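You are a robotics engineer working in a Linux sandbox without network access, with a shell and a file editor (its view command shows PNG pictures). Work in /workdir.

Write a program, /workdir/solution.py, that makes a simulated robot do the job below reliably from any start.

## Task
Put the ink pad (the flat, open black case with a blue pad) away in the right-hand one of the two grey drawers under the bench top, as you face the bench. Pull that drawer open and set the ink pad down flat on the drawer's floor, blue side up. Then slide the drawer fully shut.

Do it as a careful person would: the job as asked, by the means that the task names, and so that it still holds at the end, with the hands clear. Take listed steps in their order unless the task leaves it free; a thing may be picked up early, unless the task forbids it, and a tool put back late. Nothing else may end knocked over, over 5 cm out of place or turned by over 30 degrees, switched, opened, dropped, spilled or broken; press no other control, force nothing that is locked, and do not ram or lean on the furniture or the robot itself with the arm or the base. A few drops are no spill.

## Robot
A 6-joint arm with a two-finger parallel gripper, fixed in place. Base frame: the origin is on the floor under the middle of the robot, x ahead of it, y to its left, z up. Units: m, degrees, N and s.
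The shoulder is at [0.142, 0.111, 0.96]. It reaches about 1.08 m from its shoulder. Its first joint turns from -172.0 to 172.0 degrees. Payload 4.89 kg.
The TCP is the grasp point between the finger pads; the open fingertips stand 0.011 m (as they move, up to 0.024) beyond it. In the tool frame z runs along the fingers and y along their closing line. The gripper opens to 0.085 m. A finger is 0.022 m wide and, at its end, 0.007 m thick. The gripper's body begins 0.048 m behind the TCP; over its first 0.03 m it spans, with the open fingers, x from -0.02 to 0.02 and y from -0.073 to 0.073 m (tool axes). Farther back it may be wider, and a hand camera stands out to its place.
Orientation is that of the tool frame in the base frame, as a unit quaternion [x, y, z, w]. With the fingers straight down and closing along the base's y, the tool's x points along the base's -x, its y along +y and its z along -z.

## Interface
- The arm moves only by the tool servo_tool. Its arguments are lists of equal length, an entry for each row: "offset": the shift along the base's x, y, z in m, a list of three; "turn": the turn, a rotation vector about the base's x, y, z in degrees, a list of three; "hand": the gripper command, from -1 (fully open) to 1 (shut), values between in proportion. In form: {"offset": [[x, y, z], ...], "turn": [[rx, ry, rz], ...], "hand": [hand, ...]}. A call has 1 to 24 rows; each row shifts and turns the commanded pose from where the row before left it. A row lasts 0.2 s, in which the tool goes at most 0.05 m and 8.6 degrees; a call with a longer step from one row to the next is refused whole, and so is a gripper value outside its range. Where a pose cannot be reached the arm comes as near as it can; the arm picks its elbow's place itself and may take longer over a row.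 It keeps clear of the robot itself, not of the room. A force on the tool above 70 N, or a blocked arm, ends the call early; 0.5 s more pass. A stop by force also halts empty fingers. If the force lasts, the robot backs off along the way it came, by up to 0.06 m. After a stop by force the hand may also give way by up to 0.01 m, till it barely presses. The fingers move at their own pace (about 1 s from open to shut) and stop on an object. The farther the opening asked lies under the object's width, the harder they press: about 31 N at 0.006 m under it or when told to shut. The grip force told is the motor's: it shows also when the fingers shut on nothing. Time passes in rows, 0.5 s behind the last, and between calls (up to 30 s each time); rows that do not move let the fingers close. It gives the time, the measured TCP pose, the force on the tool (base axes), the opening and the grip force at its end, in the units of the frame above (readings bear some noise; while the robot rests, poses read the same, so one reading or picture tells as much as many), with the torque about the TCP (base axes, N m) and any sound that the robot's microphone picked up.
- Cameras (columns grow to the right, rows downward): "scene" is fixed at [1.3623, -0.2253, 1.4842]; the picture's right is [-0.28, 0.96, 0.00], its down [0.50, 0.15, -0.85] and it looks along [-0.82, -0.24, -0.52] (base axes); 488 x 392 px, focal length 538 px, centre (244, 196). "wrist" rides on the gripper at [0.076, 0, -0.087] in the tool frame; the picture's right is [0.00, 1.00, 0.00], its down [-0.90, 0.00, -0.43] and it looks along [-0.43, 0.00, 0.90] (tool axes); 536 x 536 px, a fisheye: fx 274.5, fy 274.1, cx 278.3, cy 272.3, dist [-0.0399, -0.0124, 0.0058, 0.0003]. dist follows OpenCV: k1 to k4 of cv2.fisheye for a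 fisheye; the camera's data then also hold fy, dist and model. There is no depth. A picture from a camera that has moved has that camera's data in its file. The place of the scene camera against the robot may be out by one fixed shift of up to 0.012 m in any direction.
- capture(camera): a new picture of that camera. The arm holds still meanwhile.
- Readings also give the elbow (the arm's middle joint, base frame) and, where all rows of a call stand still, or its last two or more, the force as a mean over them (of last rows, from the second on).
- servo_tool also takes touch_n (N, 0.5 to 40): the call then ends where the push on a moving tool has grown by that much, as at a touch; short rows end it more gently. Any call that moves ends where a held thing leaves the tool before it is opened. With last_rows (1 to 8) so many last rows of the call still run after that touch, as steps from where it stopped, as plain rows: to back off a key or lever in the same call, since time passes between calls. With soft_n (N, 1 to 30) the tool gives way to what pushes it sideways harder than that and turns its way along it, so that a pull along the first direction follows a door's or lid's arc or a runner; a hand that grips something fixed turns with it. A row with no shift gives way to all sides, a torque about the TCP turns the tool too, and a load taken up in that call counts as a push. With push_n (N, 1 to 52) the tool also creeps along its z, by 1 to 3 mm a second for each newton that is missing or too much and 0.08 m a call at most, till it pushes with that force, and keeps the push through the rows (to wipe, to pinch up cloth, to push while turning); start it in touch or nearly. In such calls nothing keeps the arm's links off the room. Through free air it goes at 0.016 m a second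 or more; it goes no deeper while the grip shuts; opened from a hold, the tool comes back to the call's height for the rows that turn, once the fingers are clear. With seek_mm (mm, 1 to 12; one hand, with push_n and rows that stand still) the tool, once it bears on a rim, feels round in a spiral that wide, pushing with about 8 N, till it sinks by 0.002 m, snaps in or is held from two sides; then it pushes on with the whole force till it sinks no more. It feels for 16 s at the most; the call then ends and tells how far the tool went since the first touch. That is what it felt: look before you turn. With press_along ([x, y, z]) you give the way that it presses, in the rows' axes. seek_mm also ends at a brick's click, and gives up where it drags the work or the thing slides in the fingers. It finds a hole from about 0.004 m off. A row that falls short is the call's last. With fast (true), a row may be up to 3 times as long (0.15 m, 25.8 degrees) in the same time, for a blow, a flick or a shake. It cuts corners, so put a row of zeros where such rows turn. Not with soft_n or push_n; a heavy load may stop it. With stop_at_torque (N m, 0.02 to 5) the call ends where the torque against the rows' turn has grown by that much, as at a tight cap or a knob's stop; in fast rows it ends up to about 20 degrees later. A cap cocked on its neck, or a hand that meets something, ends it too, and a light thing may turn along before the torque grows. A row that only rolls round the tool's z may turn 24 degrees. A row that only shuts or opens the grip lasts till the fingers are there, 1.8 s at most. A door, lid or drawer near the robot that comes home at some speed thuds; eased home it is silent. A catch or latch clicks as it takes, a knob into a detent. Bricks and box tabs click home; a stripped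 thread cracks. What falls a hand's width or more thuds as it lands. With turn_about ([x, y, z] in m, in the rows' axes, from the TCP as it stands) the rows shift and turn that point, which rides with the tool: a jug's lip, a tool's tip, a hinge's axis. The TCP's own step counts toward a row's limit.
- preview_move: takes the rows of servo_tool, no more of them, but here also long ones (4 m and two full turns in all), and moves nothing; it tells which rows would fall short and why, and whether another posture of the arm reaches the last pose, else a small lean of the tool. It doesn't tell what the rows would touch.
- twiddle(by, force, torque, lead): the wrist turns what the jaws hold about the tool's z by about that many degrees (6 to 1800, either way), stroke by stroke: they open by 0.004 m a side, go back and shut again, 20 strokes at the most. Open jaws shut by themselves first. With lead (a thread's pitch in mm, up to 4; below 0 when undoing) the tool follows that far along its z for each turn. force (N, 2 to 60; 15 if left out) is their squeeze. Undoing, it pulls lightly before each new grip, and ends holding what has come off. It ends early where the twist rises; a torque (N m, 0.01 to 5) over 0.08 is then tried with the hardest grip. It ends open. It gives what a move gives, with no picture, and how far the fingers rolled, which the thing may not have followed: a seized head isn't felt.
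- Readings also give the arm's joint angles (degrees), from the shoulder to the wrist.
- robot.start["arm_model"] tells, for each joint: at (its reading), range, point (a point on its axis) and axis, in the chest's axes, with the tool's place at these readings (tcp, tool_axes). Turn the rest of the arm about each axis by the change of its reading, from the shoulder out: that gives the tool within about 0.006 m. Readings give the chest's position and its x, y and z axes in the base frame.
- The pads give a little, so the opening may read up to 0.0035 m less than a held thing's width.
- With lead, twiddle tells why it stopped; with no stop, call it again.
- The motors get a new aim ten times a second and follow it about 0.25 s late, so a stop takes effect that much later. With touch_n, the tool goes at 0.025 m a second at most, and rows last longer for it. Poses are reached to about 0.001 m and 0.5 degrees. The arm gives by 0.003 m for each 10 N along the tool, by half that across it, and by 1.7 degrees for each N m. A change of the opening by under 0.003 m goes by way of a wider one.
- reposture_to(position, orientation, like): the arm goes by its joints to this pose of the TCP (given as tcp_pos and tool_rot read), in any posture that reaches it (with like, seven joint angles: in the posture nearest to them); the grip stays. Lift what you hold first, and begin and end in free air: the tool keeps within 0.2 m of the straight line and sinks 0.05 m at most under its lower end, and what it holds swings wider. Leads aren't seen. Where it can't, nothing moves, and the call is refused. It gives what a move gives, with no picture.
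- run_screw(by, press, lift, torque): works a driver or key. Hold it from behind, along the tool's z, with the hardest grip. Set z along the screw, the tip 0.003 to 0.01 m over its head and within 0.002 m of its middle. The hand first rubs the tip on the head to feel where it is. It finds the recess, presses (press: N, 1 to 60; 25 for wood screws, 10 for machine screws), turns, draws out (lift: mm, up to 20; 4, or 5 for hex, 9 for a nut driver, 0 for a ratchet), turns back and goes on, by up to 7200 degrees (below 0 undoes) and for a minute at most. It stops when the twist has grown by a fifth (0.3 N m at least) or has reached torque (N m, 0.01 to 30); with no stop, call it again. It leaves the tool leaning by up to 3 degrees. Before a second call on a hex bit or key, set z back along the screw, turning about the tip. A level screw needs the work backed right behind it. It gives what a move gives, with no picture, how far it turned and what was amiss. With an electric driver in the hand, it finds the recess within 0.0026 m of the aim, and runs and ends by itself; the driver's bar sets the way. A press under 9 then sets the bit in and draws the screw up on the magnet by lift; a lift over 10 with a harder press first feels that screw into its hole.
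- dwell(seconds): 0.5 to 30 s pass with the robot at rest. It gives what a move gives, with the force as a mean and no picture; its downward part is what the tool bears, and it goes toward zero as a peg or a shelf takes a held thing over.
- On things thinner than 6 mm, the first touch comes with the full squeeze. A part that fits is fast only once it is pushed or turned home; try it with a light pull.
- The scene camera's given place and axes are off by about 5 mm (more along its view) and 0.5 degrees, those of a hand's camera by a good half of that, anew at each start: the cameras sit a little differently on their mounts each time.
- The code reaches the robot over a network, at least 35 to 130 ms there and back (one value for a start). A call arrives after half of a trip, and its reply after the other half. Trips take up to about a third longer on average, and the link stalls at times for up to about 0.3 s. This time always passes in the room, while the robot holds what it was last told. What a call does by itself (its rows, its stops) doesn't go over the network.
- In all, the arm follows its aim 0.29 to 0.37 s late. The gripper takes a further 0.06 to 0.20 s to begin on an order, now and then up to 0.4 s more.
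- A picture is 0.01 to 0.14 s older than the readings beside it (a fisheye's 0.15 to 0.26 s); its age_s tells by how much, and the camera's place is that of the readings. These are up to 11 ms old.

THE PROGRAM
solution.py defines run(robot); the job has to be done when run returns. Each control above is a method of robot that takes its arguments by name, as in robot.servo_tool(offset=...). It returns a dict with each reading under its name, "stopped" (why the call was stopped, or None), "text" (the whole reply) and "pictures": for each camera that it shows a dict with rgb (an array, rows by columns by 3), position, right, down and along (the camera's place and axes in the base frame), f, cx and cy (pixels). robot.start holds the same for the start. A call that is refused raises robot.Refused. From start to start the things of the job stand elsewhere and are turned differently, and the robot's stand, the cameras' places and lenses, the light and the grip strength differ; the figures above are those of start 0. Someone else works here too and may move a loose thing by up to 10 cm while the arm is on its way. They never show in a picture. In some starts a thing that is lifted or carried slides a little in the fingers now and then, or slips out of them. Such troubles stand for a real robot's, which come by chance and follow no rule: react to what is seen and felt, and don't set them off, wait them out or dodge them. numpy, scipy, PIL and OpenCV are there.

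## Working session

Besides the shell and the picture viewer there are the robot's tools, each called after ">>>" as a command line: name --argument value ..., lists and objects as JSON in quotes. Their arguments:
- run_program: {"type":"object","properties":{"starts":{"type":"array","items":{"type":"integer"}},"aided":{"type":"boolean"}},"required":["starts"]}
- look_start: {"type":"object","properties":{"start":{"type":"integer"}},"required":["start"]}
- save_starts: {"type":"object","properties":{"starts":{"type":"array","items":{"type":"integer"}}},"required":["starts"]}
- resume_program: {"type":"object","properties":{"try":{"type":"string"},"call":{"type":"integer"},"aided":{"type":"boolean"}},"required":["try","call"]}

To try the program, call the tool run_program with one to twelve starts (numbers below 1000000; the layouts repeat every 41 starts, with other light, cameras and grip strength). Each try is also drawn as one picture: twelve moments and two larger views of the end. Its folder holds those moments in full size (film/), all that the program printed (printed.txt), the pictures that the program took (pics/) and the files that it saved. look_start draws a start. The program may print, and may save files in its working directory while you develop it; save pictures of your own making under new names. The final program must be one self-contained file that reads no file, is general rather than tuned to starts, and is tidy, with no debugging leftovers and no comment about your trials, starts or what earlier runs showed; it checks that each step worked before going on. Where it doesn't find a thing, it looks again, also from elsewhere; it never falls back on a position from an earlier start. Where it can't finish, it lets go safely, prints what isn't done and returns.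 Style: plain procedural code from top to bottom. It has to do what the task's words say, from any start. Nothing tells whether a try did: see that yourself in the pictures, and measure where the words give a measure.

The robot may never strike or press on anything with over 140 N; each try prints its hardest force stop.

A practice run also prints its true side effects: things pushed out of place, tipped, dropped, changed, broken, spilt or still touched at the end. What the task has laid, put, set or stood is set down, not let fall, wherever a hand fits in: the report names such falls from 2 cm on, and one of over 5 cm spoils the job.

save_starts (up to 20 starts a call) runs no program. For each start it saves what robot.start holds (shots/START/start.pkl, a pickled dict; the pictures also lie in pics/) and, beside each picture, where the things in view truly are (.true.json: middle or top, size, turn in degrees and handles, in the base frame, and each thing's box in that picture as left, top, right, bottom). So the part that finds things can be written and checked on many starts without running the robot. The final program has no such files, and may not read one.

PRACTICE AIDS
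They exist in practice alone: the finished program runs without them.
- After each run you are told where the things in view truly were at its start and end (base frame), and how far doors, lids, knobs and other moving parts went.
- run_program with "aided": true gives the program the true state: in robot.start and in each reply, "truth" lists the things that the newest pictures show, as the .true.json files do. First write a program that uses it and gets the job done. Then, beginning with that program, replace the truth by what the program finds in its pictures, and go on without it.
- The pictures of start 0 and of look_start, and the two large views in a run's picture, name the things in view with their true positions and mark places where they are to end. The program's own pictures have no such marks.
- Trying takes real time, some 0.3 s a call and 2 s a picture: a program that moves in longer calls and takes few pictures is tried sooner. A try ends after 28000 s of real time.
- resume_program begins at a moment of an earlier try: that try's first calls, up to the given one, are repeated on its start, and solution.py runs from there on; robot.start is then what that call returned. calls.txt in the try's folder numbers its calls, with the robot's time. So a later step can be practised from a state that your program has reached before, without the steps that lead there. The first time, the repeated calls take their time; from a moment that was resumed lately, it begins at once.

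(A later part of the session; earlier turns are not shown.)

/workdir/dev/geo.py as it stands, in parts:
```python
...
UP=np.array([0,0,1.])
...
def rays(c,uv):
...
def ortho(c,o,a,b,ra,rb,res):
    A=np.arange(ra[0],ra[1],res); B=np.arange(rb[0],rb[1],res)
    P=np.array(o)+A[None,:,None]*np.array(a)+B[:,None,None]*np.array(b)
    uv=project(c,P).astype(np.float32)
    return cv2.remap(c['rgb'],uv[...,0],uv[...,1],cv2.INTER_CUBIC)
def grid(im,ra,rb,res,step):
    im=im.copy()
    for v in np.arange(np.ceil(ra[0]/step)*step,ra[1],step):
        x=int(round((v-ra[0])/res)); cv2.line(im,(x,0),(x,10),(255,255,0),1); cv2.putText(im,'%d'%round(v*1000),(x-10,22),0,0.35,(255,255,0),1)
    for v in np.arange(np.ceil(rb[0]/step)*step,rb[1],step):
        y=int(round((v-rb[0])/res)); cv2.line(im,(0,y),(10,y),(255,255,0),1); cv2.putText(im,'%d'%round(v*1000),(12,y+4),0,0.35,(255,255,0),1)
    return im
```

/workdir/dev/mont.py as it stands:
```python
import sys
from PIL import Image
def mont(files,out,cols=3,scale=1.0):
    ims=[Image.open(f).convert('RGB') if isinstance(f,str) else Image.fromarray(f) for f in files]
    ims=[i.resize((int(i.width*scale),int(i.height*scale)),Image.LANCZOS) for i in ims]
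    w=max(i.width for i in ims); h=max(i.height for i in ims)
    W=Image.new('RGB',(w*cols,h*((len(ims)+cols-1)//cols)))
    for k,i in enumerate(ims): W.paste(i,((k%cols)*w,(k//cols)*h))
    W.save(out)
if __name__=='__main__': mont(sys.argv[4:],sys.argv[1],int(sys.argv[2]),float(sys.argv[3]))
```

View /workdir/dev/v.png

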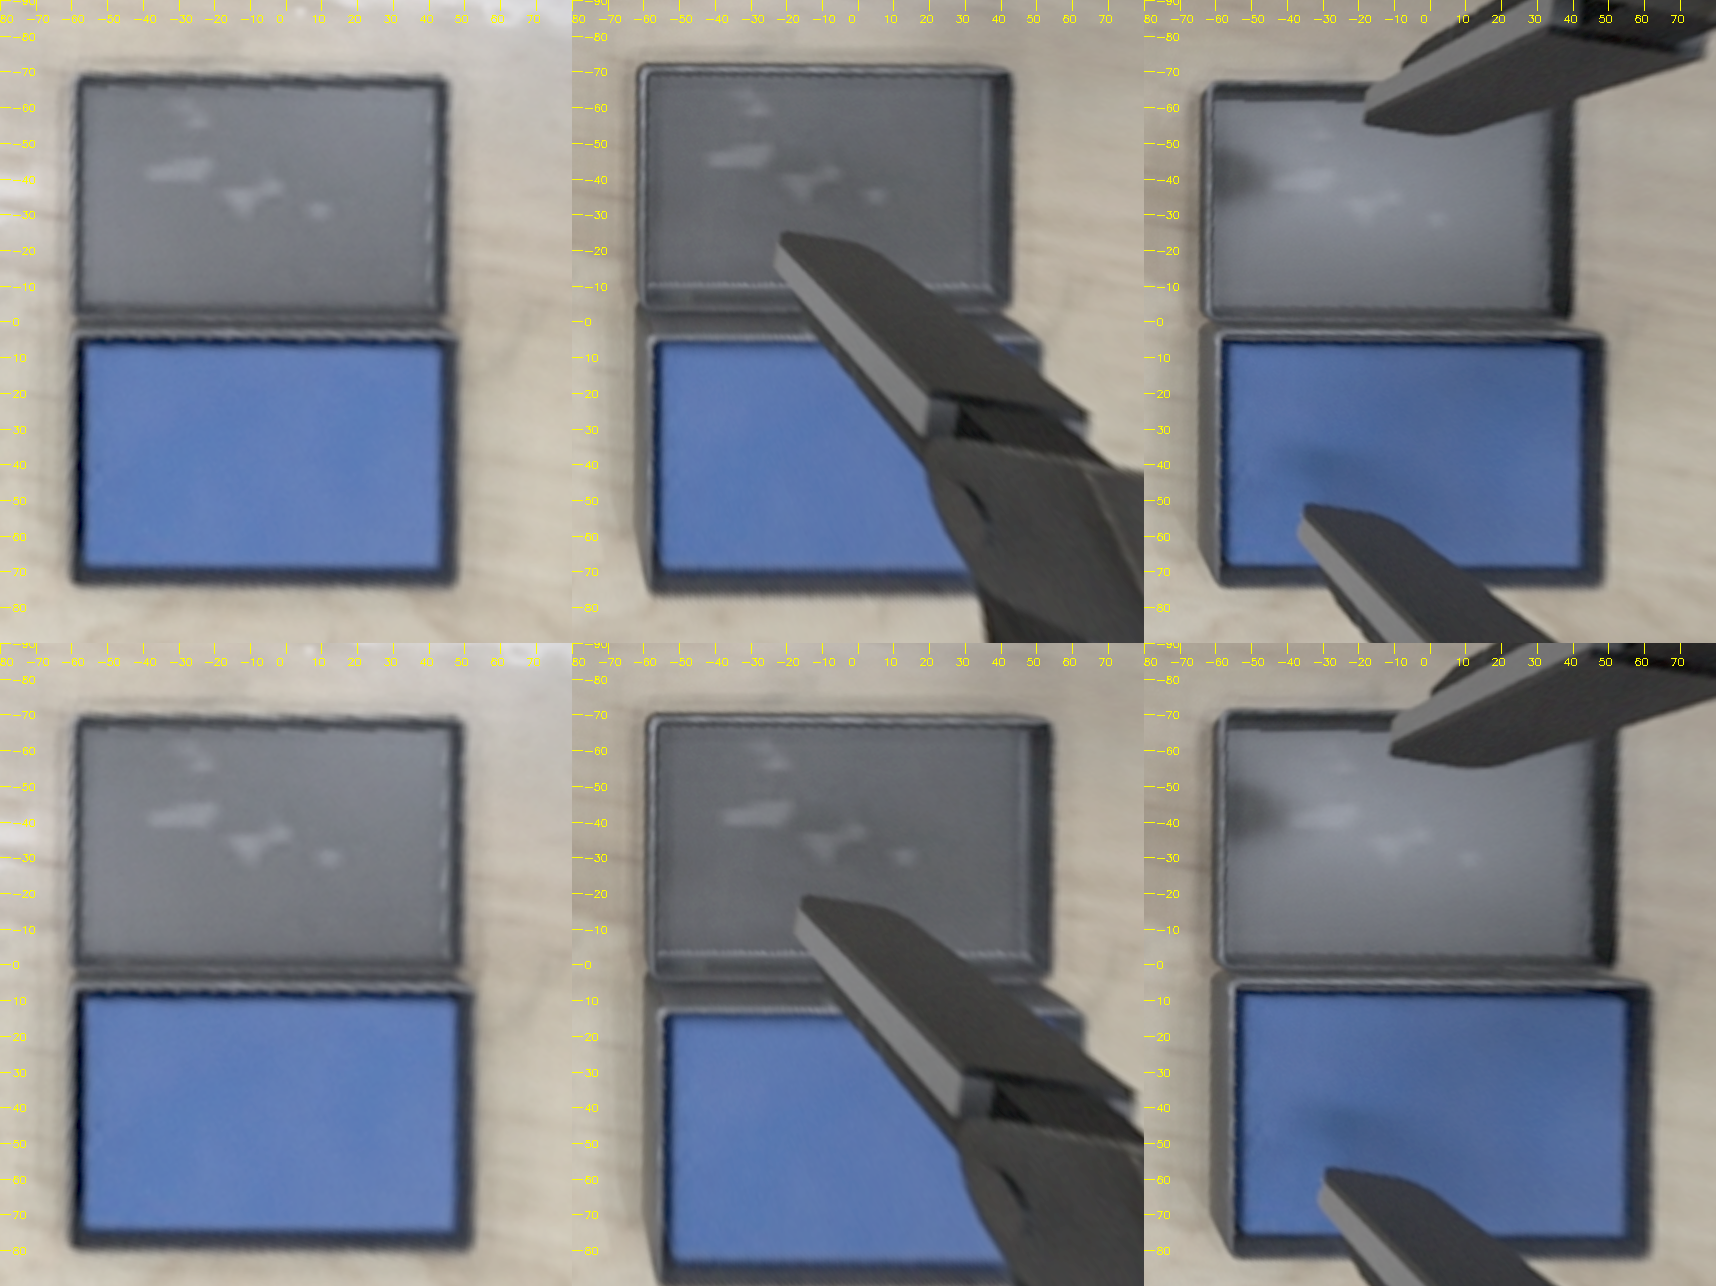

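```bash
cd /workdir; cat > dev/m2.py <<'E'
from geo import *; from mont import mont
L=lambda n: pickle.load(open(f'/workdir/runs/005_start0/{n}.pkl','rb'))['pictures']['wrist']
ims=[]
for n in 'abcd':
  print(L(n)['position'])
  for y in (-0.673,-0.703):
    ra=(-.35,.35); rb=(-.14,.1)
    im=ortho(L(n),[.611,y,.73],[-1,0,0],[0,0,-1],ra,rb,0.0008)
    im=(255*(im/255.)**0.6).astype(np.uint8)
    ims.append(grid(im,ra,rb,0.0008,0.02 if 0 else 0.04))
mont(ims,'v.png',2)
c=L('e')
for u,v in [(370,60),(373,150),(365,260),(340,400)]:
    r=rays(c,[u,v]); print(c['position']+r*(0.85-c['position'][2])/r[2])
E
cd dev; python3 m2.py
```

```text
[ 0.533  -0.363   1.0356]
[ 0.5331 -0.4019  0.8827]
[ 0.5378 -0.4952  0.8226]
[ 0.6326 -0.4994  0.8217]
[ 0.36451425 -0.68932765  0.85      ]
[ 0.45398618 -0.68768599  0.85      ]
[ 0.55920301 -0.68646411  0.85      ]
[ 0.77304027 -0.68319335  0.85      ]
```

View /workdir/dev/v.png

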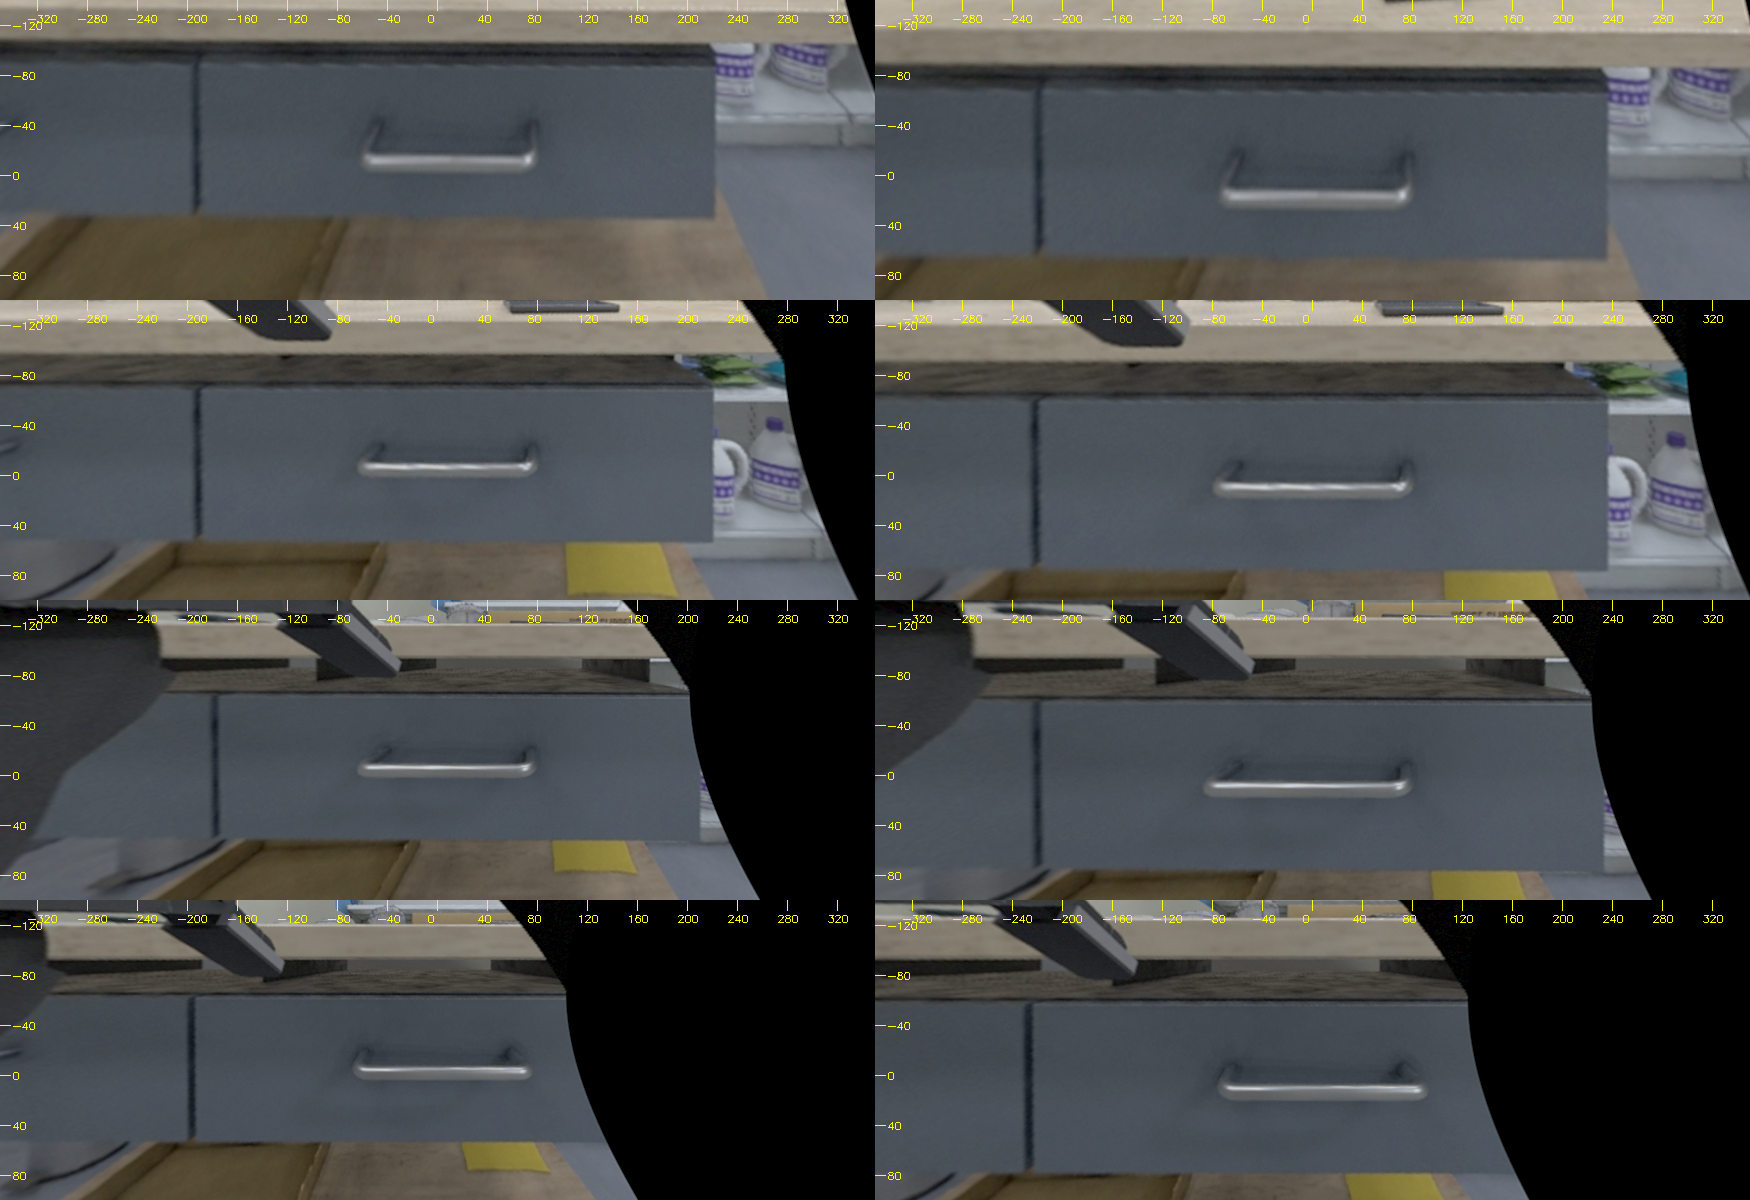

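```bash
cd /workdir; cat > dev/kin.py <<'E'
import numpy as np
from scipy.spatial.transform import Rotation as Rot
def make_arm(start):
    m=start['arm_model']; C=np.array(start['chest axes']).T; c=np.array(start['chest position'])
    use=[i for i,a in enumerate(m['axis']) if np.linalg.norm(a)>0.5]
    ax=np.array(m['axis'])[use]@C.T
    return dict(use=use,at=np.array(m['at'])[use],range=np.array(m['range'])[use],point=np.array(m['point'])[use]@C.T+c,
        axis=ax/np.linalg.norm(ax,axis=1,keepdims=True),tcp=C@m['tcp']+c,R=C@np.array(m['tool_axes']).T)
def fk(arm,q):
    turns=Rot.from_rotvec(arm['axis']*np.radians(q-arm['at'])[:,None]).as_matrix()
    R=np.eye(3); t=np.zeros(3); P=[];A=[]
    for p,a,T in zip(arm['point'],arm['axis'],turns):
        P.append(R@p+t); A.append(R@a); t=t+R@(p-T@p); R=R@T
    return R@arm['tcp']+t,R@arm['R'],np.array(P),np.array(A)
def ik(arm,q,p,R,it=40):
    q=np.array(q,float)
    for _ in range(it):
        p1,R1,P,A=fk(arm,q)
        e=np.r_[p-p1,0.3*Rot.from_matrix(R@R1.T).as_rotvec()]
        if np.linalg.norm(e)<3e-4: return q
        J=np.vstack([np.cross(A,p1-P).T,0.3*A.T])
        d=np.degrees(J.T@np.linalg.solve(J@J.T+1e-4*np.eye(6),e))
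        q=np.clip(q+d*min(1,20/np.abs(d).max()),arm['range'][:,0]+[4,4,10,4,4,4],arm['range'][:,1]-4)
    return None
E
cat > dev/k1.py <<'E'
from geo import *; from kin import *
import time
def frame(x,z):
    z=np.array(z,float); z/=np.linalg.norm(z); x=np.array(x,float); x=x-z*(x@z); x/=np.linalg.norm(x)
    return np.column_stack([x,np.cross(z,x),z])
s=pickle.load(open('../shots/0/start.pkl','rb')); arm=make_arm(s)
for J in ([-37.5, 27.6, 100.6, 159.4, 124.0, -47.2],[-68.3, 53.8, 46.4, 100.3, 90.1, -68.3],[-72.0, 68.4, 18.6, 86.9, 89.9, -72.1]): print(fk(arm,np.array(J))[0])
for i in range(41):
    s=pickle.load(open(f'../shots/{i}/start.pkl','rb')); arm=make_arm(s)
    th={}
    for c in ('scene','wrist'):
        for t in json.load(open(f'../shots/{i}/pics/000_{c}.true.json'))['things']: th[t['name']]=t
    pad=th['ink pad']; y=np.radians(pad['yaw']); a=np.array([np.cos(y),np.sin(y),0]); b=np.array([np.sin(y),-np.cos(y),0])
    g=np.array(pad['centre'])+0.037*b; g[2]=0.875
    out=g-[0.06,0,0]; out[2]=0; r=np.linalg.norm(out); out/=r
    if a@out<0: a=-a
    res=None
    for t in range(0,50,5):
        R=frame(a,-UP*np.cos(np.radians(t))+a*np.sin(np.radians(t)))
        az=np.degrees(np.arctan2(out[1],out[0]))-10
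        j7=(az-np.degrees(np.arctan2(-a[1],-a[0]))+180)%360-180
        arm['range'][5]=[-400,400]
        q=ik(arm,[az,50,50,100,90,j7],g+[0,0,0.02],R)
        if q is not None: res=(t,np.round(q)); break
    d=th['right bench drawer']; n=np.array(d['axis']);n/=np.linalg.norm(n); rt=np.cross(UP,n); rel=np.array(pad['centre'])-d['handles'][0]
    print(i,'r %.3f'%r,'ang %.0f'%np.degrees(np.arccos(a@out)),'lidnear' if b@out>0 else 'lidfar ','rel %.3f %.3f'%(rel@rt,rel@n),res)
E
cd dev; python3 k1.py
```

```text
[ 0.60998493 -0.42403894  0.97452111]
[ 0.49041869 -0.72118328  0.89982921]
[ 0.46137587 -0.80141688  0.89485102]
0 r 0.957 ang 70 lidnear rel 0.091 -0.127 (45, array([-79.,  75.,  15.,  92.,  45.,  92.]))
1 r 0.926 ang 60 lidnear rel 0.148 -0.148 (15, array([-73.,  68.,  21.,  94.,  76., 109.]))
2 r 0.880 ang 74 lidfar  rel 0.045 -0.105 (0, array([ -62.,   63.,   29.,   92.,   90., -115.]))
3 r 0.876 ang 17 lidnear rel 0.154 -0.150 (0, array([ -19.,   62.,   32.,   94.,   90., -172.]))
4 r 0.901 ang 68 lidnear rel 0.104 -0.119 (0, array([-68.,  70.,  15.,  85.,  90., 104.]))
5 r 0.905 ang 57 lidfar  rel 0.061 -0.120 (5, array([-17.,  67.,  22.,  91.,  85., 113.]))
6 r 0.927 ang 66 lidfar  rel 0.045 -0.160 (15, array([-66.,  71.,  15.,  90.,  75., 103.]))
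7 r 0.900 ang 20 lidnear rel 0.047 -0.088 (0, array([ -15.,   70.,   15.,   85.,   90., -168.]))
8 r 0.801 ang 16 lidnear rel 0.154 -0.122 (0, array([-30.,  47.,  59., 106.,  90., 154.]))
9 r 0.810 ang 61 lidfar  rel 0.152 -0.119 (0, array([-70.,  49.,  56., 105.,  90., 109.]))
10 r 0.927 ang 54 lidnear rel 0.083 -0.142 (10, array([ -63.,   71.,   15.,   93.,   97., -133.]))
11 r 0.804 ang 49 lidfar  rel 0.161 -0.136 (0, array([ -77.,   48.,   58.,  106.,   90., -141.]))
12 r 0.790 ang 34 lidnear rel 0.151 -0.146 (0, array([-28.,  46.,  62., 108.,  90., 137.]))
13 r 0.804 ang 64 lidnear rel 0.090 -0.079 (0, array([ -66.,   48.,   58.,  106.,   90., -125.]))
14 r 0.892 ang 68 lidfar  rel 0.169 -0.171 (0, array([-73.,  67.,  22.,  89.,  90., 104.]))
15 r 0.904 ang 40 lidfar  rel 0.093 -0.184 (5, array([-68.,  65.,  26.,  94.,  86., 131.]))
16 r 0.916 ang 66 lidfar  rel 0.015 -0.193 (10, array([-69.,  70.,  17.,  89.,  80., 103.]))
17 r 0.933 ang 35 lidnear rel 0.171 -0.157 (10, array([ -71.,   69.,   19.,   98.,   95., -153.]))
18 r 0.946 ang 32 lidfar  rel 0.078 -0.168 (15, array([ -69.,   68.,   24.,  106.,   96., -156.]))
19 r 0.891 ang 89 lidfar  rel 0.004 -0.127 (0, array([-62.,  66.,  23.,  89.,  90.,  83.]))
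20 r 0.875 ang 55 lidfar  rel 0.073 -0.174 (0, array([ -72.,   61.,   32.,   94.,   90., -134.]))
21 r 0.867 ang 79 lidfar  rel 0.135 -0.150 (0, array([ -68.,   59.,   36.,   96.,   90., -110.]))
22 r 0.936 ang 24 lidnear rel 0.110 -0.156 (10, array([-70.,  69.,  21.,  98.,  85., 147.]))
23 r 0.904 ang 11 lidfar  rel 0.107 -0.156 (5, array([-21.,  64.,  29.,  97.,  88., 160.]))
24 r 0.844 ang 30 lidfar  rel 0.089 -0.185 (0, array([ -73.,   55.,   45.,  100.,   90., -159.]))
25 r 0.945 ang 8 lidnear rel 0.130 -0.190 (10, array([-66.,  72.,  15.,  97.,  90., 180.]))
26 r 0.815 ang 56 lidfar  rel 0.038 -0.099 (0, array([ -63.,   50.,   55.,  104.,   90., -133.]))
27 r 1.003 ang 35 lidnear rel 0.066 -0.180 (35, array([ -12.,   73.,   23.,  127.,  107., -153.]))
28 r 0.882 ang 32 lidfar  rel 0.136 -0.182 (0, array([-19.,  63.,  29.,  92.,  90., 140.]))
29 r 0.858 ang 61 lidnear rel 0.051 -0.084 (0, array([-63.,  58.,  40.,  97.,  90., 110.]))
30 r 0.973 ang 28 lidfar  rel -0.001 -0.180 (20, array([ -18.,   72.,   19.,  109.,   97., -159.]))
31 r 0.918 ang 56 lidfar  rel 0.061 -0.189 (10, array([ -66.,   68.,   22.,   96.,   98., -131.]))
32 r 0.862 ang 14 lidfar  rel 0.194 -0.193 (0, array([-76.,  58.,  38.,  97.,  90., 157.]))
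33 r 0.762 ang 85 lidfar  rel 0.029 -0.144 (0, array([-61.,  42.,  69., 111.,  90.,  84.]))
34 r 0.850 ang 48 lidfar  rel 0.081 -0.079 (0, array([-30.,  56.,  43.,  99.,  90., 123.]))
35 r 0.824 ang 20 lidfar  rel 0.188 -0.131 (0, array([-71.,  51.,  52., 103.,  90., 151.]))
36 r 0.869 ang 39 lidfar  rel 0.097 -0.177 (0, array([-20.,  60.,  35.,  95.,  90., 132.]))
37 r 0.898 ang 32 lidfar  rel 0.181 -0.143 (0, array([-69.,  69.,  18.,  87.,  90., 140.]))
38 r 0.814 ang 31 lidfar  rel 0.100 -0.167 (0, array([ -30.,   49.,   55.,  105.,   90., -158.]))
39 r 0.886 ang 66 lidnear rel 0.154 -0.131 (0, array([ -70.,   65.,   26.,   91.,   90., -123.]))
40 r 0.935 ang 57 lidfar  rel 0.144 -0.178 (15, array([-72.,  71.,  17.,  93.,  76., 112.]))
```

```bash
cd /workdir; cat > dev/lib0.py <<'E'
import numpy as np, pickle, cv2
from scipy.spatial.transform import Rotation as Rot
UP=np.array([0,0,1.])
class S: pass
def pose(r): return np.array(r['tcp_pos']), Rot.from_quat(r['tool_rot']).as_matrix()
def frame(x,z):
    z=np.array(z,float); z/=np.linalg.norm(z); x=np.array(x,float); x=x-z*(x@z); x/=np.linalg.norm(x)
    return np.column_stack([x,np.cross(z,x),z])
def hand_for(w): return float(np.clip(1-2*w/0.085,-1,1))
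def go(robot,p=None,R=None,w=None,step=0.04,astep=8.0,settle=2,**kw):
    p0,R0=pose(S.r)
    if R is None: R=R0
    if p is None: p=p0
    if w is not None: S.hand=hand_for(w)
    d=np.array(p)-p0; rv=Rot.from_matrix(R@R0.T).as_rotvec(degrees=True)
    n=max(1,int(np.ceil(max(np.linalg.norm(d)/step,np.linalg.norm(rv)/astep))))
    O=[list(d/n)]*n+[[0,0,0]]*settle; T=[list(rv/n)]*n+[[0,0,0]]*settle
    for k in range(0,len(O),24):
        S.r=robot.servo_tool(offset=O[k:k+24],turn=T[k:k+24],hand=[S.hand]*len(O[k:k+24]),**kw)
        if S.r['stopped']: print('STOP',S.r['stopped']); break
    q,_=pose(S.r)
    print('go',np.round(q,4),'err',np.round(q-p,4),'F',S.r['contact_force'],'T',S.r['wrist_torque'],'w',S.r['width'],S.r['gripper_force'],'J',S.r['joint angles'],'t',S.r['clock'],{k:v for k,v in S.r.items() if k not in ('stopped', 'text', 'clock', 'tcp_pos', 'tool_rot', 'contact_force', 'wrist_torque', 'width', 'gripper_force', 'joint angles', 'elbow', "joints allow a turn about the tool's z of", 'chest position', 'chest axes', 'truth', 'pictures')})
    return S.r
def snap(robot,name,cam='wrist'):
    r=robot.capture(camera=cam); r['state']=S.r
    pickle.dump(r,open(name+'.pkl','wb'))
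    return r
def truth(r):
    return {t['name']:t for t in r['truth']}
E
cat > dev/e2.py <<'E'
def run(robot):
    S.r=robot.start; S.hand=-1
    T=truth(robot.start)
    d=T['right bench drawer']; pad=T['ink pad']
    n=np.array(d['axis']); n/=np.linalg.norm(n); h=np.array(d['handles'][0]); rt=np.cross(UP,n)
    c=np.array(pad['centre'])
    def tilt(a): a=np.radians(a); return frame(rt,-n*np.cos(a)-UP*np.sin(a))
    R=tilt(20); z=R[:,2]
    go(robot,h+n*0.25+UP*0.25,tilt(45))
    go(robot,h-z*0.08+UP*0.04,R,w=0.0)
    go(robot,h+UP*0.04+n*0.02)
    go(robot,h+UP*0.04-n*0.04,touch_n=3,settle=0); print(S.r['text'])
    go(robot,h-z*0.08+UP*0.04)
    go(robot,h-z*0.08,R,w=0.045); snap(robot,'a')
    go(robot,h-z*0.008,touch_n=5); snap(robot,'b')
    go(robot,w=0,settle=5); snap(robot,'c'); snap(robot,'cs','scene')
    for k in range(3):
        go(robot,pose(S.r)[0]+n*0.1,step=0.02,soft_n=8); print(S.r['text'])
    snap(robot,'d'); print(truth(snap(robot,'ds','scene')))
    go(robot,w=0.045,settle=4)
    go(robot,pose(S.r)[0]-z*0.06)
    go(robot,h+n*0.3+UP*0.25,tilt(60),w=0.085); snap(robot,'e')
    go(robot,h+n*0.12+UP*0.2,tilt(90)); snap(robot,'f')
    go(robot,h+n*0.15+UP*0.12-rt*0.08,tilt(90),w=0); snap(robot,'g')
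    go(robot,h+n*0.15+UP*0.0)
    go(robot,h+n*0.15-UP*0.08,touch_n=3,settle=0); go(robot,settle=3); snap(robot,'h'); snap(robot,'hs','scene')
    go(robot,h+n*0.15+UP*0.2)
    y=np.radians(pad['yaw']); a=np.array([np.cos(y),np.sin(y),0]); b=np.array([np.sin(y),-np.cos(y),0])
    if a@rt<0: a=-a
    for off in (-0.037*b,-0.069*b,0.002*b,0.085*a):
        go(robot,c+off+UP*0.05,frame(a,-UP))
        go(robot,c+off+UP*0.0,touch_n=2,settle=0,step=0.003); go(robot,settle=3)
        go(robot,c+off+UP*0.05)
E
cat dev/lib0.py dev/e2.py > solution.py
```

```text
(no output)
```

>>> run_program --starts '[8]' --aided true

```text
start 8: the program ran to its end; ended at 79 s after 47 calls; force stops 0; side effects: none; picture: runs/006_start8/film.png
truly, at the start (base frame, m): right bench drawer middle [0.979, -0.184, 0.691], slid to 0.0 (shut 0.0, open 0.38); ink pad middle [0.815, -0.238, 0.858], turned -4.0 degrees
truly, at the end (base frame, m): right bench drawer middle [0.768, 0.026, 0.691], slid to 0.2976 (shut 0.0, open 0.38); ink pad middle [0.837, -0.301, 0.858], turned -1.0 degrees; right bench drawer inside top [0.831, -0.037, 0.653], turned -135.0 degrees; right-foot pink corduroy mule middle [0.953, -0.56, 0.891], turned -134.0 degrees; left-foot black cat slipper middle [1.038, -0.475, 0.894], turned -136.0 degrees; delivery tray middle [0.997, -0.523, 0.885], turned -135.0 degrees; left-foot pink corduroy mule middle [0.87, -0.643, 0.891], turned -137.0 degrees
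truly, parts that move: right bench drawer slides from 0 (shut) to 380 (open) mm: 0 at the start, 0 to 298 on the way, 297.6 at the end
   0.0001 0.    ] F [-0.4, 0.6, 0.3] T [0.03, 0.0, 0.01] w 0.0 20.8 J [-22.6, 45.4, 0.0, 65.9, 110.9, 89.9, -18.6] t 61.8 {'mean force': [0.26, 0.18, 0.59]}
go [ 0.8206 -0.1693  0.9086] err [ 0.0008 -0.0001  0.0006] F [-1.2, 0.4, 0.3] T [0.01, -0.01, 0.0] w 0.0 20.7 J [-22.5, 43.8, 0.0, 63.3, 106.8, 89.9, -18.5] t 63.1 {'mean force': [-0.17, 0.26, 0.41]}
go [ 0.8135 -0.2416  0.9079] err [-0.0014 -0.0016 -0.0001] F [0.3, 0.1, 0.4] T [0.03, 0.03, -0.02] w 0.0 21.1 J [-27.6, 45.3, 0.0, 60.9, 106.5, 89.6, -23.7] t 64.7 {'mean force': [0.24, -0.31, 0.36]}
STOP stopped in row 12: the force on the tool changed by as much as was asked; the commanded pose now lies on the row's line, as far along as the tool got
go [ 0.8161 -0.239   0.8779] err [0.0012 0.001  0.0199] F [0.1, -1.0, 2.0] T [-0.01, 0.01, -0.02] w 0.0 18.3 J [-27.4, 46.9, 0.0, 62.5, 109.8, 89.7, -23.4] t 67.7 {'stopped in row 12': "the force on the tool changed by as much as was asked; the commanded pose now lies on the row's line, as far along as the tool got"}
go [ 0.8159 -0.2389  0.878 ] err [-0.0002  0.0001  0.0001] F [0.4, -0.3, -0.8] T [-0.02, 0.01, -0.02] w 0.0 18.1 J [-27.4, 46.9, 0.0, 62.6, 109.8, 89.7, -23.4] t 69.3 {'mean force': [0.24, -0.18, 0.64]}
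go [ 0.8146 -0.2403  0.9076] err [-0.0003 -0.0003 -0.0004] F [0.4, 0.3, 0.6] T [0.0, 0.01, 0.03] w 0.0 20.5 J [-27.5, 45.4, 0.0, 60.8, 106.5, 89.7, -23.5] t 70.6 {'mean force': [-0.31, 0.03, 0.08]}
go [ 0.7326 -0.2316  0.9071] err [ 0.0024  0.0005 -0.0009] F [0.2, 0.3, -0.5] T [-0.02, -0.01, -0.01] w 0.0 20.5 J [-29.8, 34.5, 0.0, 79.8, 114.5, 90.1, -25.9] t 72.4 {'mean force': [-0.55, 0.1, -0.25]}
STOP stopped in row 14: the force on the tool changed by as much as was asked; the commanded pose now lies on the row's line, as far along as the tool got
go [ 0.7292 -0.2322  0.8739] err [-0.001  -0.0001  0.0159] F [0.9, 0.4, 0.3] T [0.01, -0.02, 0.05] w 0.0 20.7 J [-30.0, 36.2, 0.0, 82.4, 118.6, 90.1, -26.0] t 75.8 {'stopped in row 14': "the force on the tool changed by as much as was asked; the commanded pose now lies on the row's line, as far along as the tool got"}
go [ 0.7292 -0.2321  0.8739] err [0.     0.0001 0.    ] F [0.3, 0.0, 1.2] T [0.0, -0.01, 0.0] w 0.0 20.4 J [-30.0, 36.1, 0.0, 82.4, 118.7, 90.1, -26.0] t 77.4 {'mean force': [0.06, 0.22, 0.34]}
go [ 0.7324 -0.2318  0.9082] err [0.0022 0.0003 0.0002] F [0.1, -0.3, 0.0] T [0.02, 0.0, 0.03] w 0.0 20.5 J [-29.8, 34.4, 0.0, 79.7, 114.3, 90.1, -25.9] t 78.7 {'mean force': [-0.23, 0.16, 0.14]}
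```

```bash
cd /workdir; cut -c1-330 runs/006_start8/printed.txt | grep -v -E '^(chest|elbow|joint|clock|tool_rot|wrist_t|gripper_f)' | sed "s/the force on the tool changed.*got//" ; python3 dev/mont.py dev/v.png 4 0.9 $(ls runs/006_start8/pics/*.png | tail -n +3)
```

```text
go [0.6593 0.1327 0.9795] err [-0.0019 -0.0011 -0.0005] F [-0.7, -0.7, -0.7] T [0.04, 0.01, -0.01] w 0.0853 0.0 J [13.7, 19.2, 0.0, 111.6, 158.1, 127.3, -40.5] t 2.8 {'mean force': [0.51, -0.76, 0.52]}
go [0.7844 0.0093 0.7977] err [-0.0004 -0.0009  0.0003] F [-0.6, -0.3, -1.5] T [-0.04, 0.02, 0.01] w 0.0 22.4 J [3.6, 62.5, 0.0, 95.4, 219.2, 134.5, -69.1] t 5.3 {'mean force': [0.61, -0.31, 0.48]}
go [ 0.8245 -0.0289  0.7713] err [ 0.0006 -0.      0.0013] F [0.1, 0.5, 0.1] T [0.01, -0.03, 0.02] w 0.0 22.2 J [-0.3, 67.7, 0.0, 87.7, 218.3, 131.1, -71.5] t 6.9 {'mean force': [0.82, -0.1, -0.04]}
STOP stopped in row 2: 
go [ 0.8471 -0.0523  0.7704] err [-0.0192  0.019   0.0004] F [-1.4, 0.6, -0.5] T [0.02, -0.01, -0.01] w 0.0 22.7 J [-2.4, 69.0, 0.0, 83.7, 216.4, 129.2, -72.7] t 9.2 {'stopped in row 2': ""}
tcp_pos: [0.8471, -0.0523, 0.7704]
contact_force: [-1.4, 0.6, -0.5]
width: 0.0
stopped in row 2: 
go [0.7849 0.0128 0.7974] err [0.0001 0.0026 0.    ] F [-0.5, 1.4, -0.2] T [-0.01, 0.03, -0.04] w 0.0 22.4 J [3.9, 62.6, 0.0, 95.2, 219.0, 134.8, -68.9] t 11.0 {'mean force': [-0.46, 0.1, 0.06]}
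go [0.785  0.0099 0.7577] err [ 0.0002 -0.0003  0.0003] F [-0.1, -0.4, 0.1] T [-0.01, 0.01, -0.02] w 0.0451 0.1 J [3.7, 67.6, 0.0, 92.6, 221.0, 135.1, -68.6] t 12.5 {'mean force': [0.11, 0.15, -0.09]}
go [ 0.8346 -0.0384  0.7342] err [ 0.0019 -0.0007  0.0015] F [0.5, -0.7, 0.2] T [0.03, 0.02, -0.02] w 0.0451 0.1 J [-1.0, 72.8, 0.0, 83.0, 218.8, 130.9, -71.6] t 16.6 {'mean force': [0.13, 0.16, -0.06]}
go [ 0.8341 -0.0379  0.7326] err [-0.0005  0.0005 -0.0016] F [-2.1, 2.6, -0.5] T [-0.04, 0.09, -0.18] w 0.0096 27.7 J [-1.0, 72.8, 0.0, 83.1, 218.7, 130.9, -71.6] t 19.5 {'mean force': [-1.38, 1.1, -0.25]}
go [0.7645 0.0317 0.7327] err [ 0.0011 -0.0011  0.0001] F [4.2, 0.3, 0.3] T [0.09, 0.11, 0.07] w 0.0096 28.1 J [6.1, 70.0, 0.0, 93.5, 223.2, 137.0, -67.0] t 21.8 {'mean force': [3.16, 0.36, -0.18]}
tcp_pos: [0.7645, 0.0317, 0.7327]
contact_force: [4.2, 0.3, 0.3]
mean force: [3.16, 0.36, -0.18]
width: 0.0096
go [0.6939 0.1023 0.7328] err [ 0.0001 -0.0001  0.0001] F [3.6, -0.1, -0.4] T [0.04, -0.01, 0.08] w 0.0096 27.7 J [14.8, 67.8, 0.0, 101.6, 223.2, 144.3, -59.4] t 23.9 {'mean force': [3.41, 0.29, -0.13]}
tcp_pos: [0.6939, 0.1023, 0.7328]
contact_force: [3.6, -0.1, -0.4]
mean force: [3.41, 0.29, -0.13]
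width: 0.0096
go [0.6233 0.1726 0.7328] err [ 0.0001 -0.0004  0.    ] F [4.8, -0.7, -0.1] T [-0.04, 0.08, 0.05] w 0.0096 27.3 J [24.8, 65.4, 0.0, 107.8, 216.0, 152.0, -46.6] t 26.1 {'mean force': [3.93, 0.47, -0.15]}
tcp_pos: [0.6233, 0.1726, 0.7328]
contact_force: [4.8, -0.7, -0.1]
mean force: [3.93, 0.47, -0.15]
width: 0.0096
{'right bench drawer': {'name': 'right bench drawer', 'centre': [0.768, 0.026, 0.691], 'handles': [[0.627, 0.167, 0.73]], 'moves': 'slides', 'axis': [-0.71, 0.71, 0.0], 'now': 0.2979, 'shut_open': [0.0, 0.38]}, 'ink pad': {'name': 'ink pad', 'centre': [0.815, -0.238, 0.858], 'size': [0.11, 0.144, 0.016], 'yaw': -4.0, 'tilt': 0, 
go [0.6232 0.1727 0.7328] err [-0.0001  0.0001  0.    ] F [0.3, 0.1, -0.3] T [-0.02, 0.03, 0.0] w 0.0453 0.1 J [24.8, 65.4, 0.0, 107.8, 216.2, 152.0, -46.8] t 29.0 {'mean force': [0.23, 0.07, -0.2]}
go [0.5828 0.2141 0.7538] err [-0.0005  0.0015  0.0005] F [-0.1, 1.0, -0.3] T [0.04, -0.02, 0.02] w 0.0453 0.0 J [31.1, 60.2, 0.0, 112.2, 205.3, 155.9, -35.5] t 30.6 {'mean force': [-0.52, -0.14, -0.09]}
go [0.6257 0.1675 0.9802] err [-0.0002 -0.0016  0.0002] F [-0.1, -1.1, 0.0] T [0.01, 0.01, 0.03] w 0.0851 0.1 J [13.4, 13.6, 0.0, 109.2, 139.9, 115.1, -35.2] t 33.0 {'mean force': [-0.28, 0.13, -0.31]}
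go [0.7516 0.0423 0.9318] err [-0.0015  0.0004  0.0018] F [0.0, -0.7, -0.5] T [0.0, -0.02, 0.02] w 0.0851 0.1 J [-7.7, 30.8, 0.0, 81.9, 112.7, 89.9, -52.7] t 35.2 {'mean force': [0.28, 0.26, -0.17]}
go [0.7881 0.1174 0.8486] err [-0.0004 -0.0022 -0.0014] F [0.3, 0.4, -0.2] T [0.01, -0.02, 0.0] w 0.0 20.6 J [-1.4, 41.5, 0.0, 77.0, 118.3, 89.9, -46.4] t 37.0 {'mean force': [0.58, 0.4, -0.54]}
go [0.7345 0.0654 0.7293] err [ 0.0026  0.0023 -0.0007] F [0.2, 0.9, 0.1] T [-0.01, -0.02, 0.02] w 0.0 20.6 J [-5.8, 44.9, 0.0, 92.7, 137.7, 90.1, -50.9] t 39.0 {'mean force': [0.2, -0.15, -0.21]}
STOP stopped in row 2: 
go [0.7317 0.0641 0.677 ] err [-0.0002  0.001   0.027 ] F [0.3, -0.3, -0.3] T [0.04, 0.0, -0.01] w 0.0 20.1 J [-6.0, 50.1, 0.0, 93.0, 143.2, 90.1, -51.0] t 42.1 {'stopped in row 2': ""}
go [0.7315 0.0642 0.677 ] err [-0.0002  0.0001  0.    ] F [-0.5, 0.3, 2.7] T [0.02, -0.01, -0.01] w 0.0 17.6 J [-6.0, 50.1, 0.0, 93.0, 143.2, 90.1, -51.0] t 43.7 {'mean force': [-0.37, 0.03, 2.16]}
go [0.7332 0.0655 0.9334] err [0.0013 0.0024 0.0034] F [-0.7, 0.0, 0.0] T [-0.01, -0.01, 0.05] w 0.0 20.5 J [-5.8, 28.7, 0.0, 85.0, 113.7, 90.1, -50.9] t 46.4 {'mean force': [-0.56, -0.21, 0.61]}
go [ 0.8219 -0.2036  0.9062] err [ 0.0043 -0.0025 -0.0018] F [-0.5, -0.7, 0.5] T [0.0, 0.06, 0.01] w 0.0 20.3 J [-24.7, 45.1, 0.0, 61.5, 106.7, 90.1, -20.7] t 49.2 {'mean force': [0.34, -0.57, 0.07]}
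STOP stopped in row 14: 
go [ 0.8142 -0.2023  0.8738] err [-0.0034 -0.0012  0.0158] F [-0.6, 0.1, 0.6] T [0.02, -0.02, 0.0] w 0.0 21.0 J [-24.8, 45.6, 0.0, 65.6, 111.3, 90.1, -20.9] t 52.5 {'stopped in row 14': ""}
go [ 0.8142 -0.2023  0.8738] err [0. 0. 0.] F [0.7, 0.6, 0.3] T [0.03, -0.04, -0.02] w 0.0 20.6 J [-24.9, 45.6, 0.0, 65.6, 111.3, 90.1, -20.9] t 54.0 {'mean force': [-0.27, 0.41, 0.28]}
go [ 0.8161 -0.201   0.9079] err [-0.0015  0.0001 -0.0001] F [-0.4, 0.0, 0.7] T [0.02, -0.01, 0.02] w 0.0 20.9 J [-24.7, 44.0, 0.0, 63.1, 107.3, 90.1, -20.7] t 55.4 {'mean force': [-0.08, 0.11, 0.4]}
go [ 0.8217 -0.1679  0.9076] err [ 0.0019  0.0013 -0.0004] F [0.5, -0.1, 0.4] T [0.02, 0.02, 0.0] w 0.0 20.6 J [-22.4, 44.0, 0.0, 63.1, 106.8, 89.9, -18.4] t 56.8 {'mean force': [0.12, 0.66, -0.16]}
STOP stopped in row 14: 
go [ 0.8192 -0.1709  0.8738] err [-0.0006 -0.0017  0.0158] F [0.1, 0.5, 0.4] T [-0.01, 0.01, 0.01] w 0.0 20.2 J [-22.6, 45.3, 0.0, 65.9, 111.0, 89.9, -18.7] t 60.2 {'stopped in row 14': ""}
go [ 0.8192 -0.1708  0.8738] err [0.     0.0001 0.    ] F [-0.4, 0.6, 0.3] T [0.03, 0.0, 0.01] w 0.0 20.8 J [-22.6, 45.4, 0.0, 65.9, 110.9, 89.9, -18.6] t 61.8 {'mean force': [0.26, 0.18, 0.59]}
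go [ 0.8206 -0.1693  0.9086] err [ 0.0008 -0.0001  0.0006] F [-1.2, 0.4, 0.3] T [0.01, -0.01, 0.0] w 0.0 20.7 J [-22.5, 43.8, 0.0, 63.3, 106.8, 89.9, -18.5] t 63.1 {'mean force': [-0.17, 0.26, 0.41]}
go [ 0.8135 -0.2416  0.9079] err [-0.0014 -0.0016 -0.0001] F [0.3, 0.1, 0.4] T [0.03, 0.03, -0.02] w 0.0 21.1 J [-27.6, 45.3, 0.0, 60.9, 106.5, 89.6, -23.7] t 64.7 {'mean force': [0.24, -0.31, 0.36]}
STOP stopped in row 12: 
go [ 0.8161 -0.239   0.8779] err [0.0012 0.001  0.0199] F [0.1, -1.0, 2.0] T [-0.01, 0.01, -0.02] w 0.0 18.3 J [-27.4, 46.9, 0.0, 62.5, 109.8, 89.7, -23.4] t 67.7 {'stopped in row 12': ""}
go [ 0.8159 -0.2389  0.878 ] err [-0.0002  0.0001  0.0001] F [0.4, -0.3, -0.8] T [-0.02, 0.01, -0.02] w 0.0 18.1 J [-27.4, 46.9, 0.0, 62.6, 109.8, 89.7, -23.4] t 69.3 {'mean force': [0.24, -0.18, 0.64]}
go [ 0.8146 -0.2403  0.9076] err [-0.0003 -0.0003 -0.0004] F [0.4, 0.3, 0.6] T [0.0, 0.01, 0.03] w 0.0 20.5 J [-27.5, 45.4, 0.0, 60.8, 106.5, 89.7, -23.5] t 70.6 {'mean force': [-0.31, 0.03, 0.08]}
go [ 0.7326 -0.2316  0.9071] err [ 0.0024  0.0005 -0.0009] F [0.2, 0.3, -0.5] T [-0.02, -0.01, -0.01] w 0.0 20.5 J [-29.8, 34.5, 0.0, 79.8, 114.5, 90.1, -25.9] t 72.4 {'mean force': [-0.55, 0.1, -0.25]}
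STOP stopped in row 14: 
go [ 0.7292 -0.2322  0.8739] err [-0.001  -0.0001  0.0159] F [0.9, 0.4, 0.3] T [0.01, -0.02, 0.05] w 0.0 20.7 J [-30.0, 36.2, 0.0, 82.4, 118.6, 90.1, -26.0] t 75.8 {'stopped in row 14': ""}
go [ 0.7292 -0.2321  0.8739] err [0.     0.0001 0.    ] F [0.3, 0.0, 1.2] T [0.0, -0.01, 0.0] w 0.0 20.4 J [-30.0, 36.1, 0.0, 82.4, 118.7, 90.1, -26.0] t 77.4 {'mean force': [0.06, 0.22, 0.34]}
go [ 0.7324 -0.2318  0.9082] err [0.0022 0.0003 0.0002] F [0.1, -0.3, 0.0] T [0.02, 0.0, 0.03] w 0.0 20.5 J [-29.8, 34.4, 0.0, 79.7, 114.3, 90.1, -25.9] t 78.7 {'mean force': [-0.23, 0.16, 0.14]}
```

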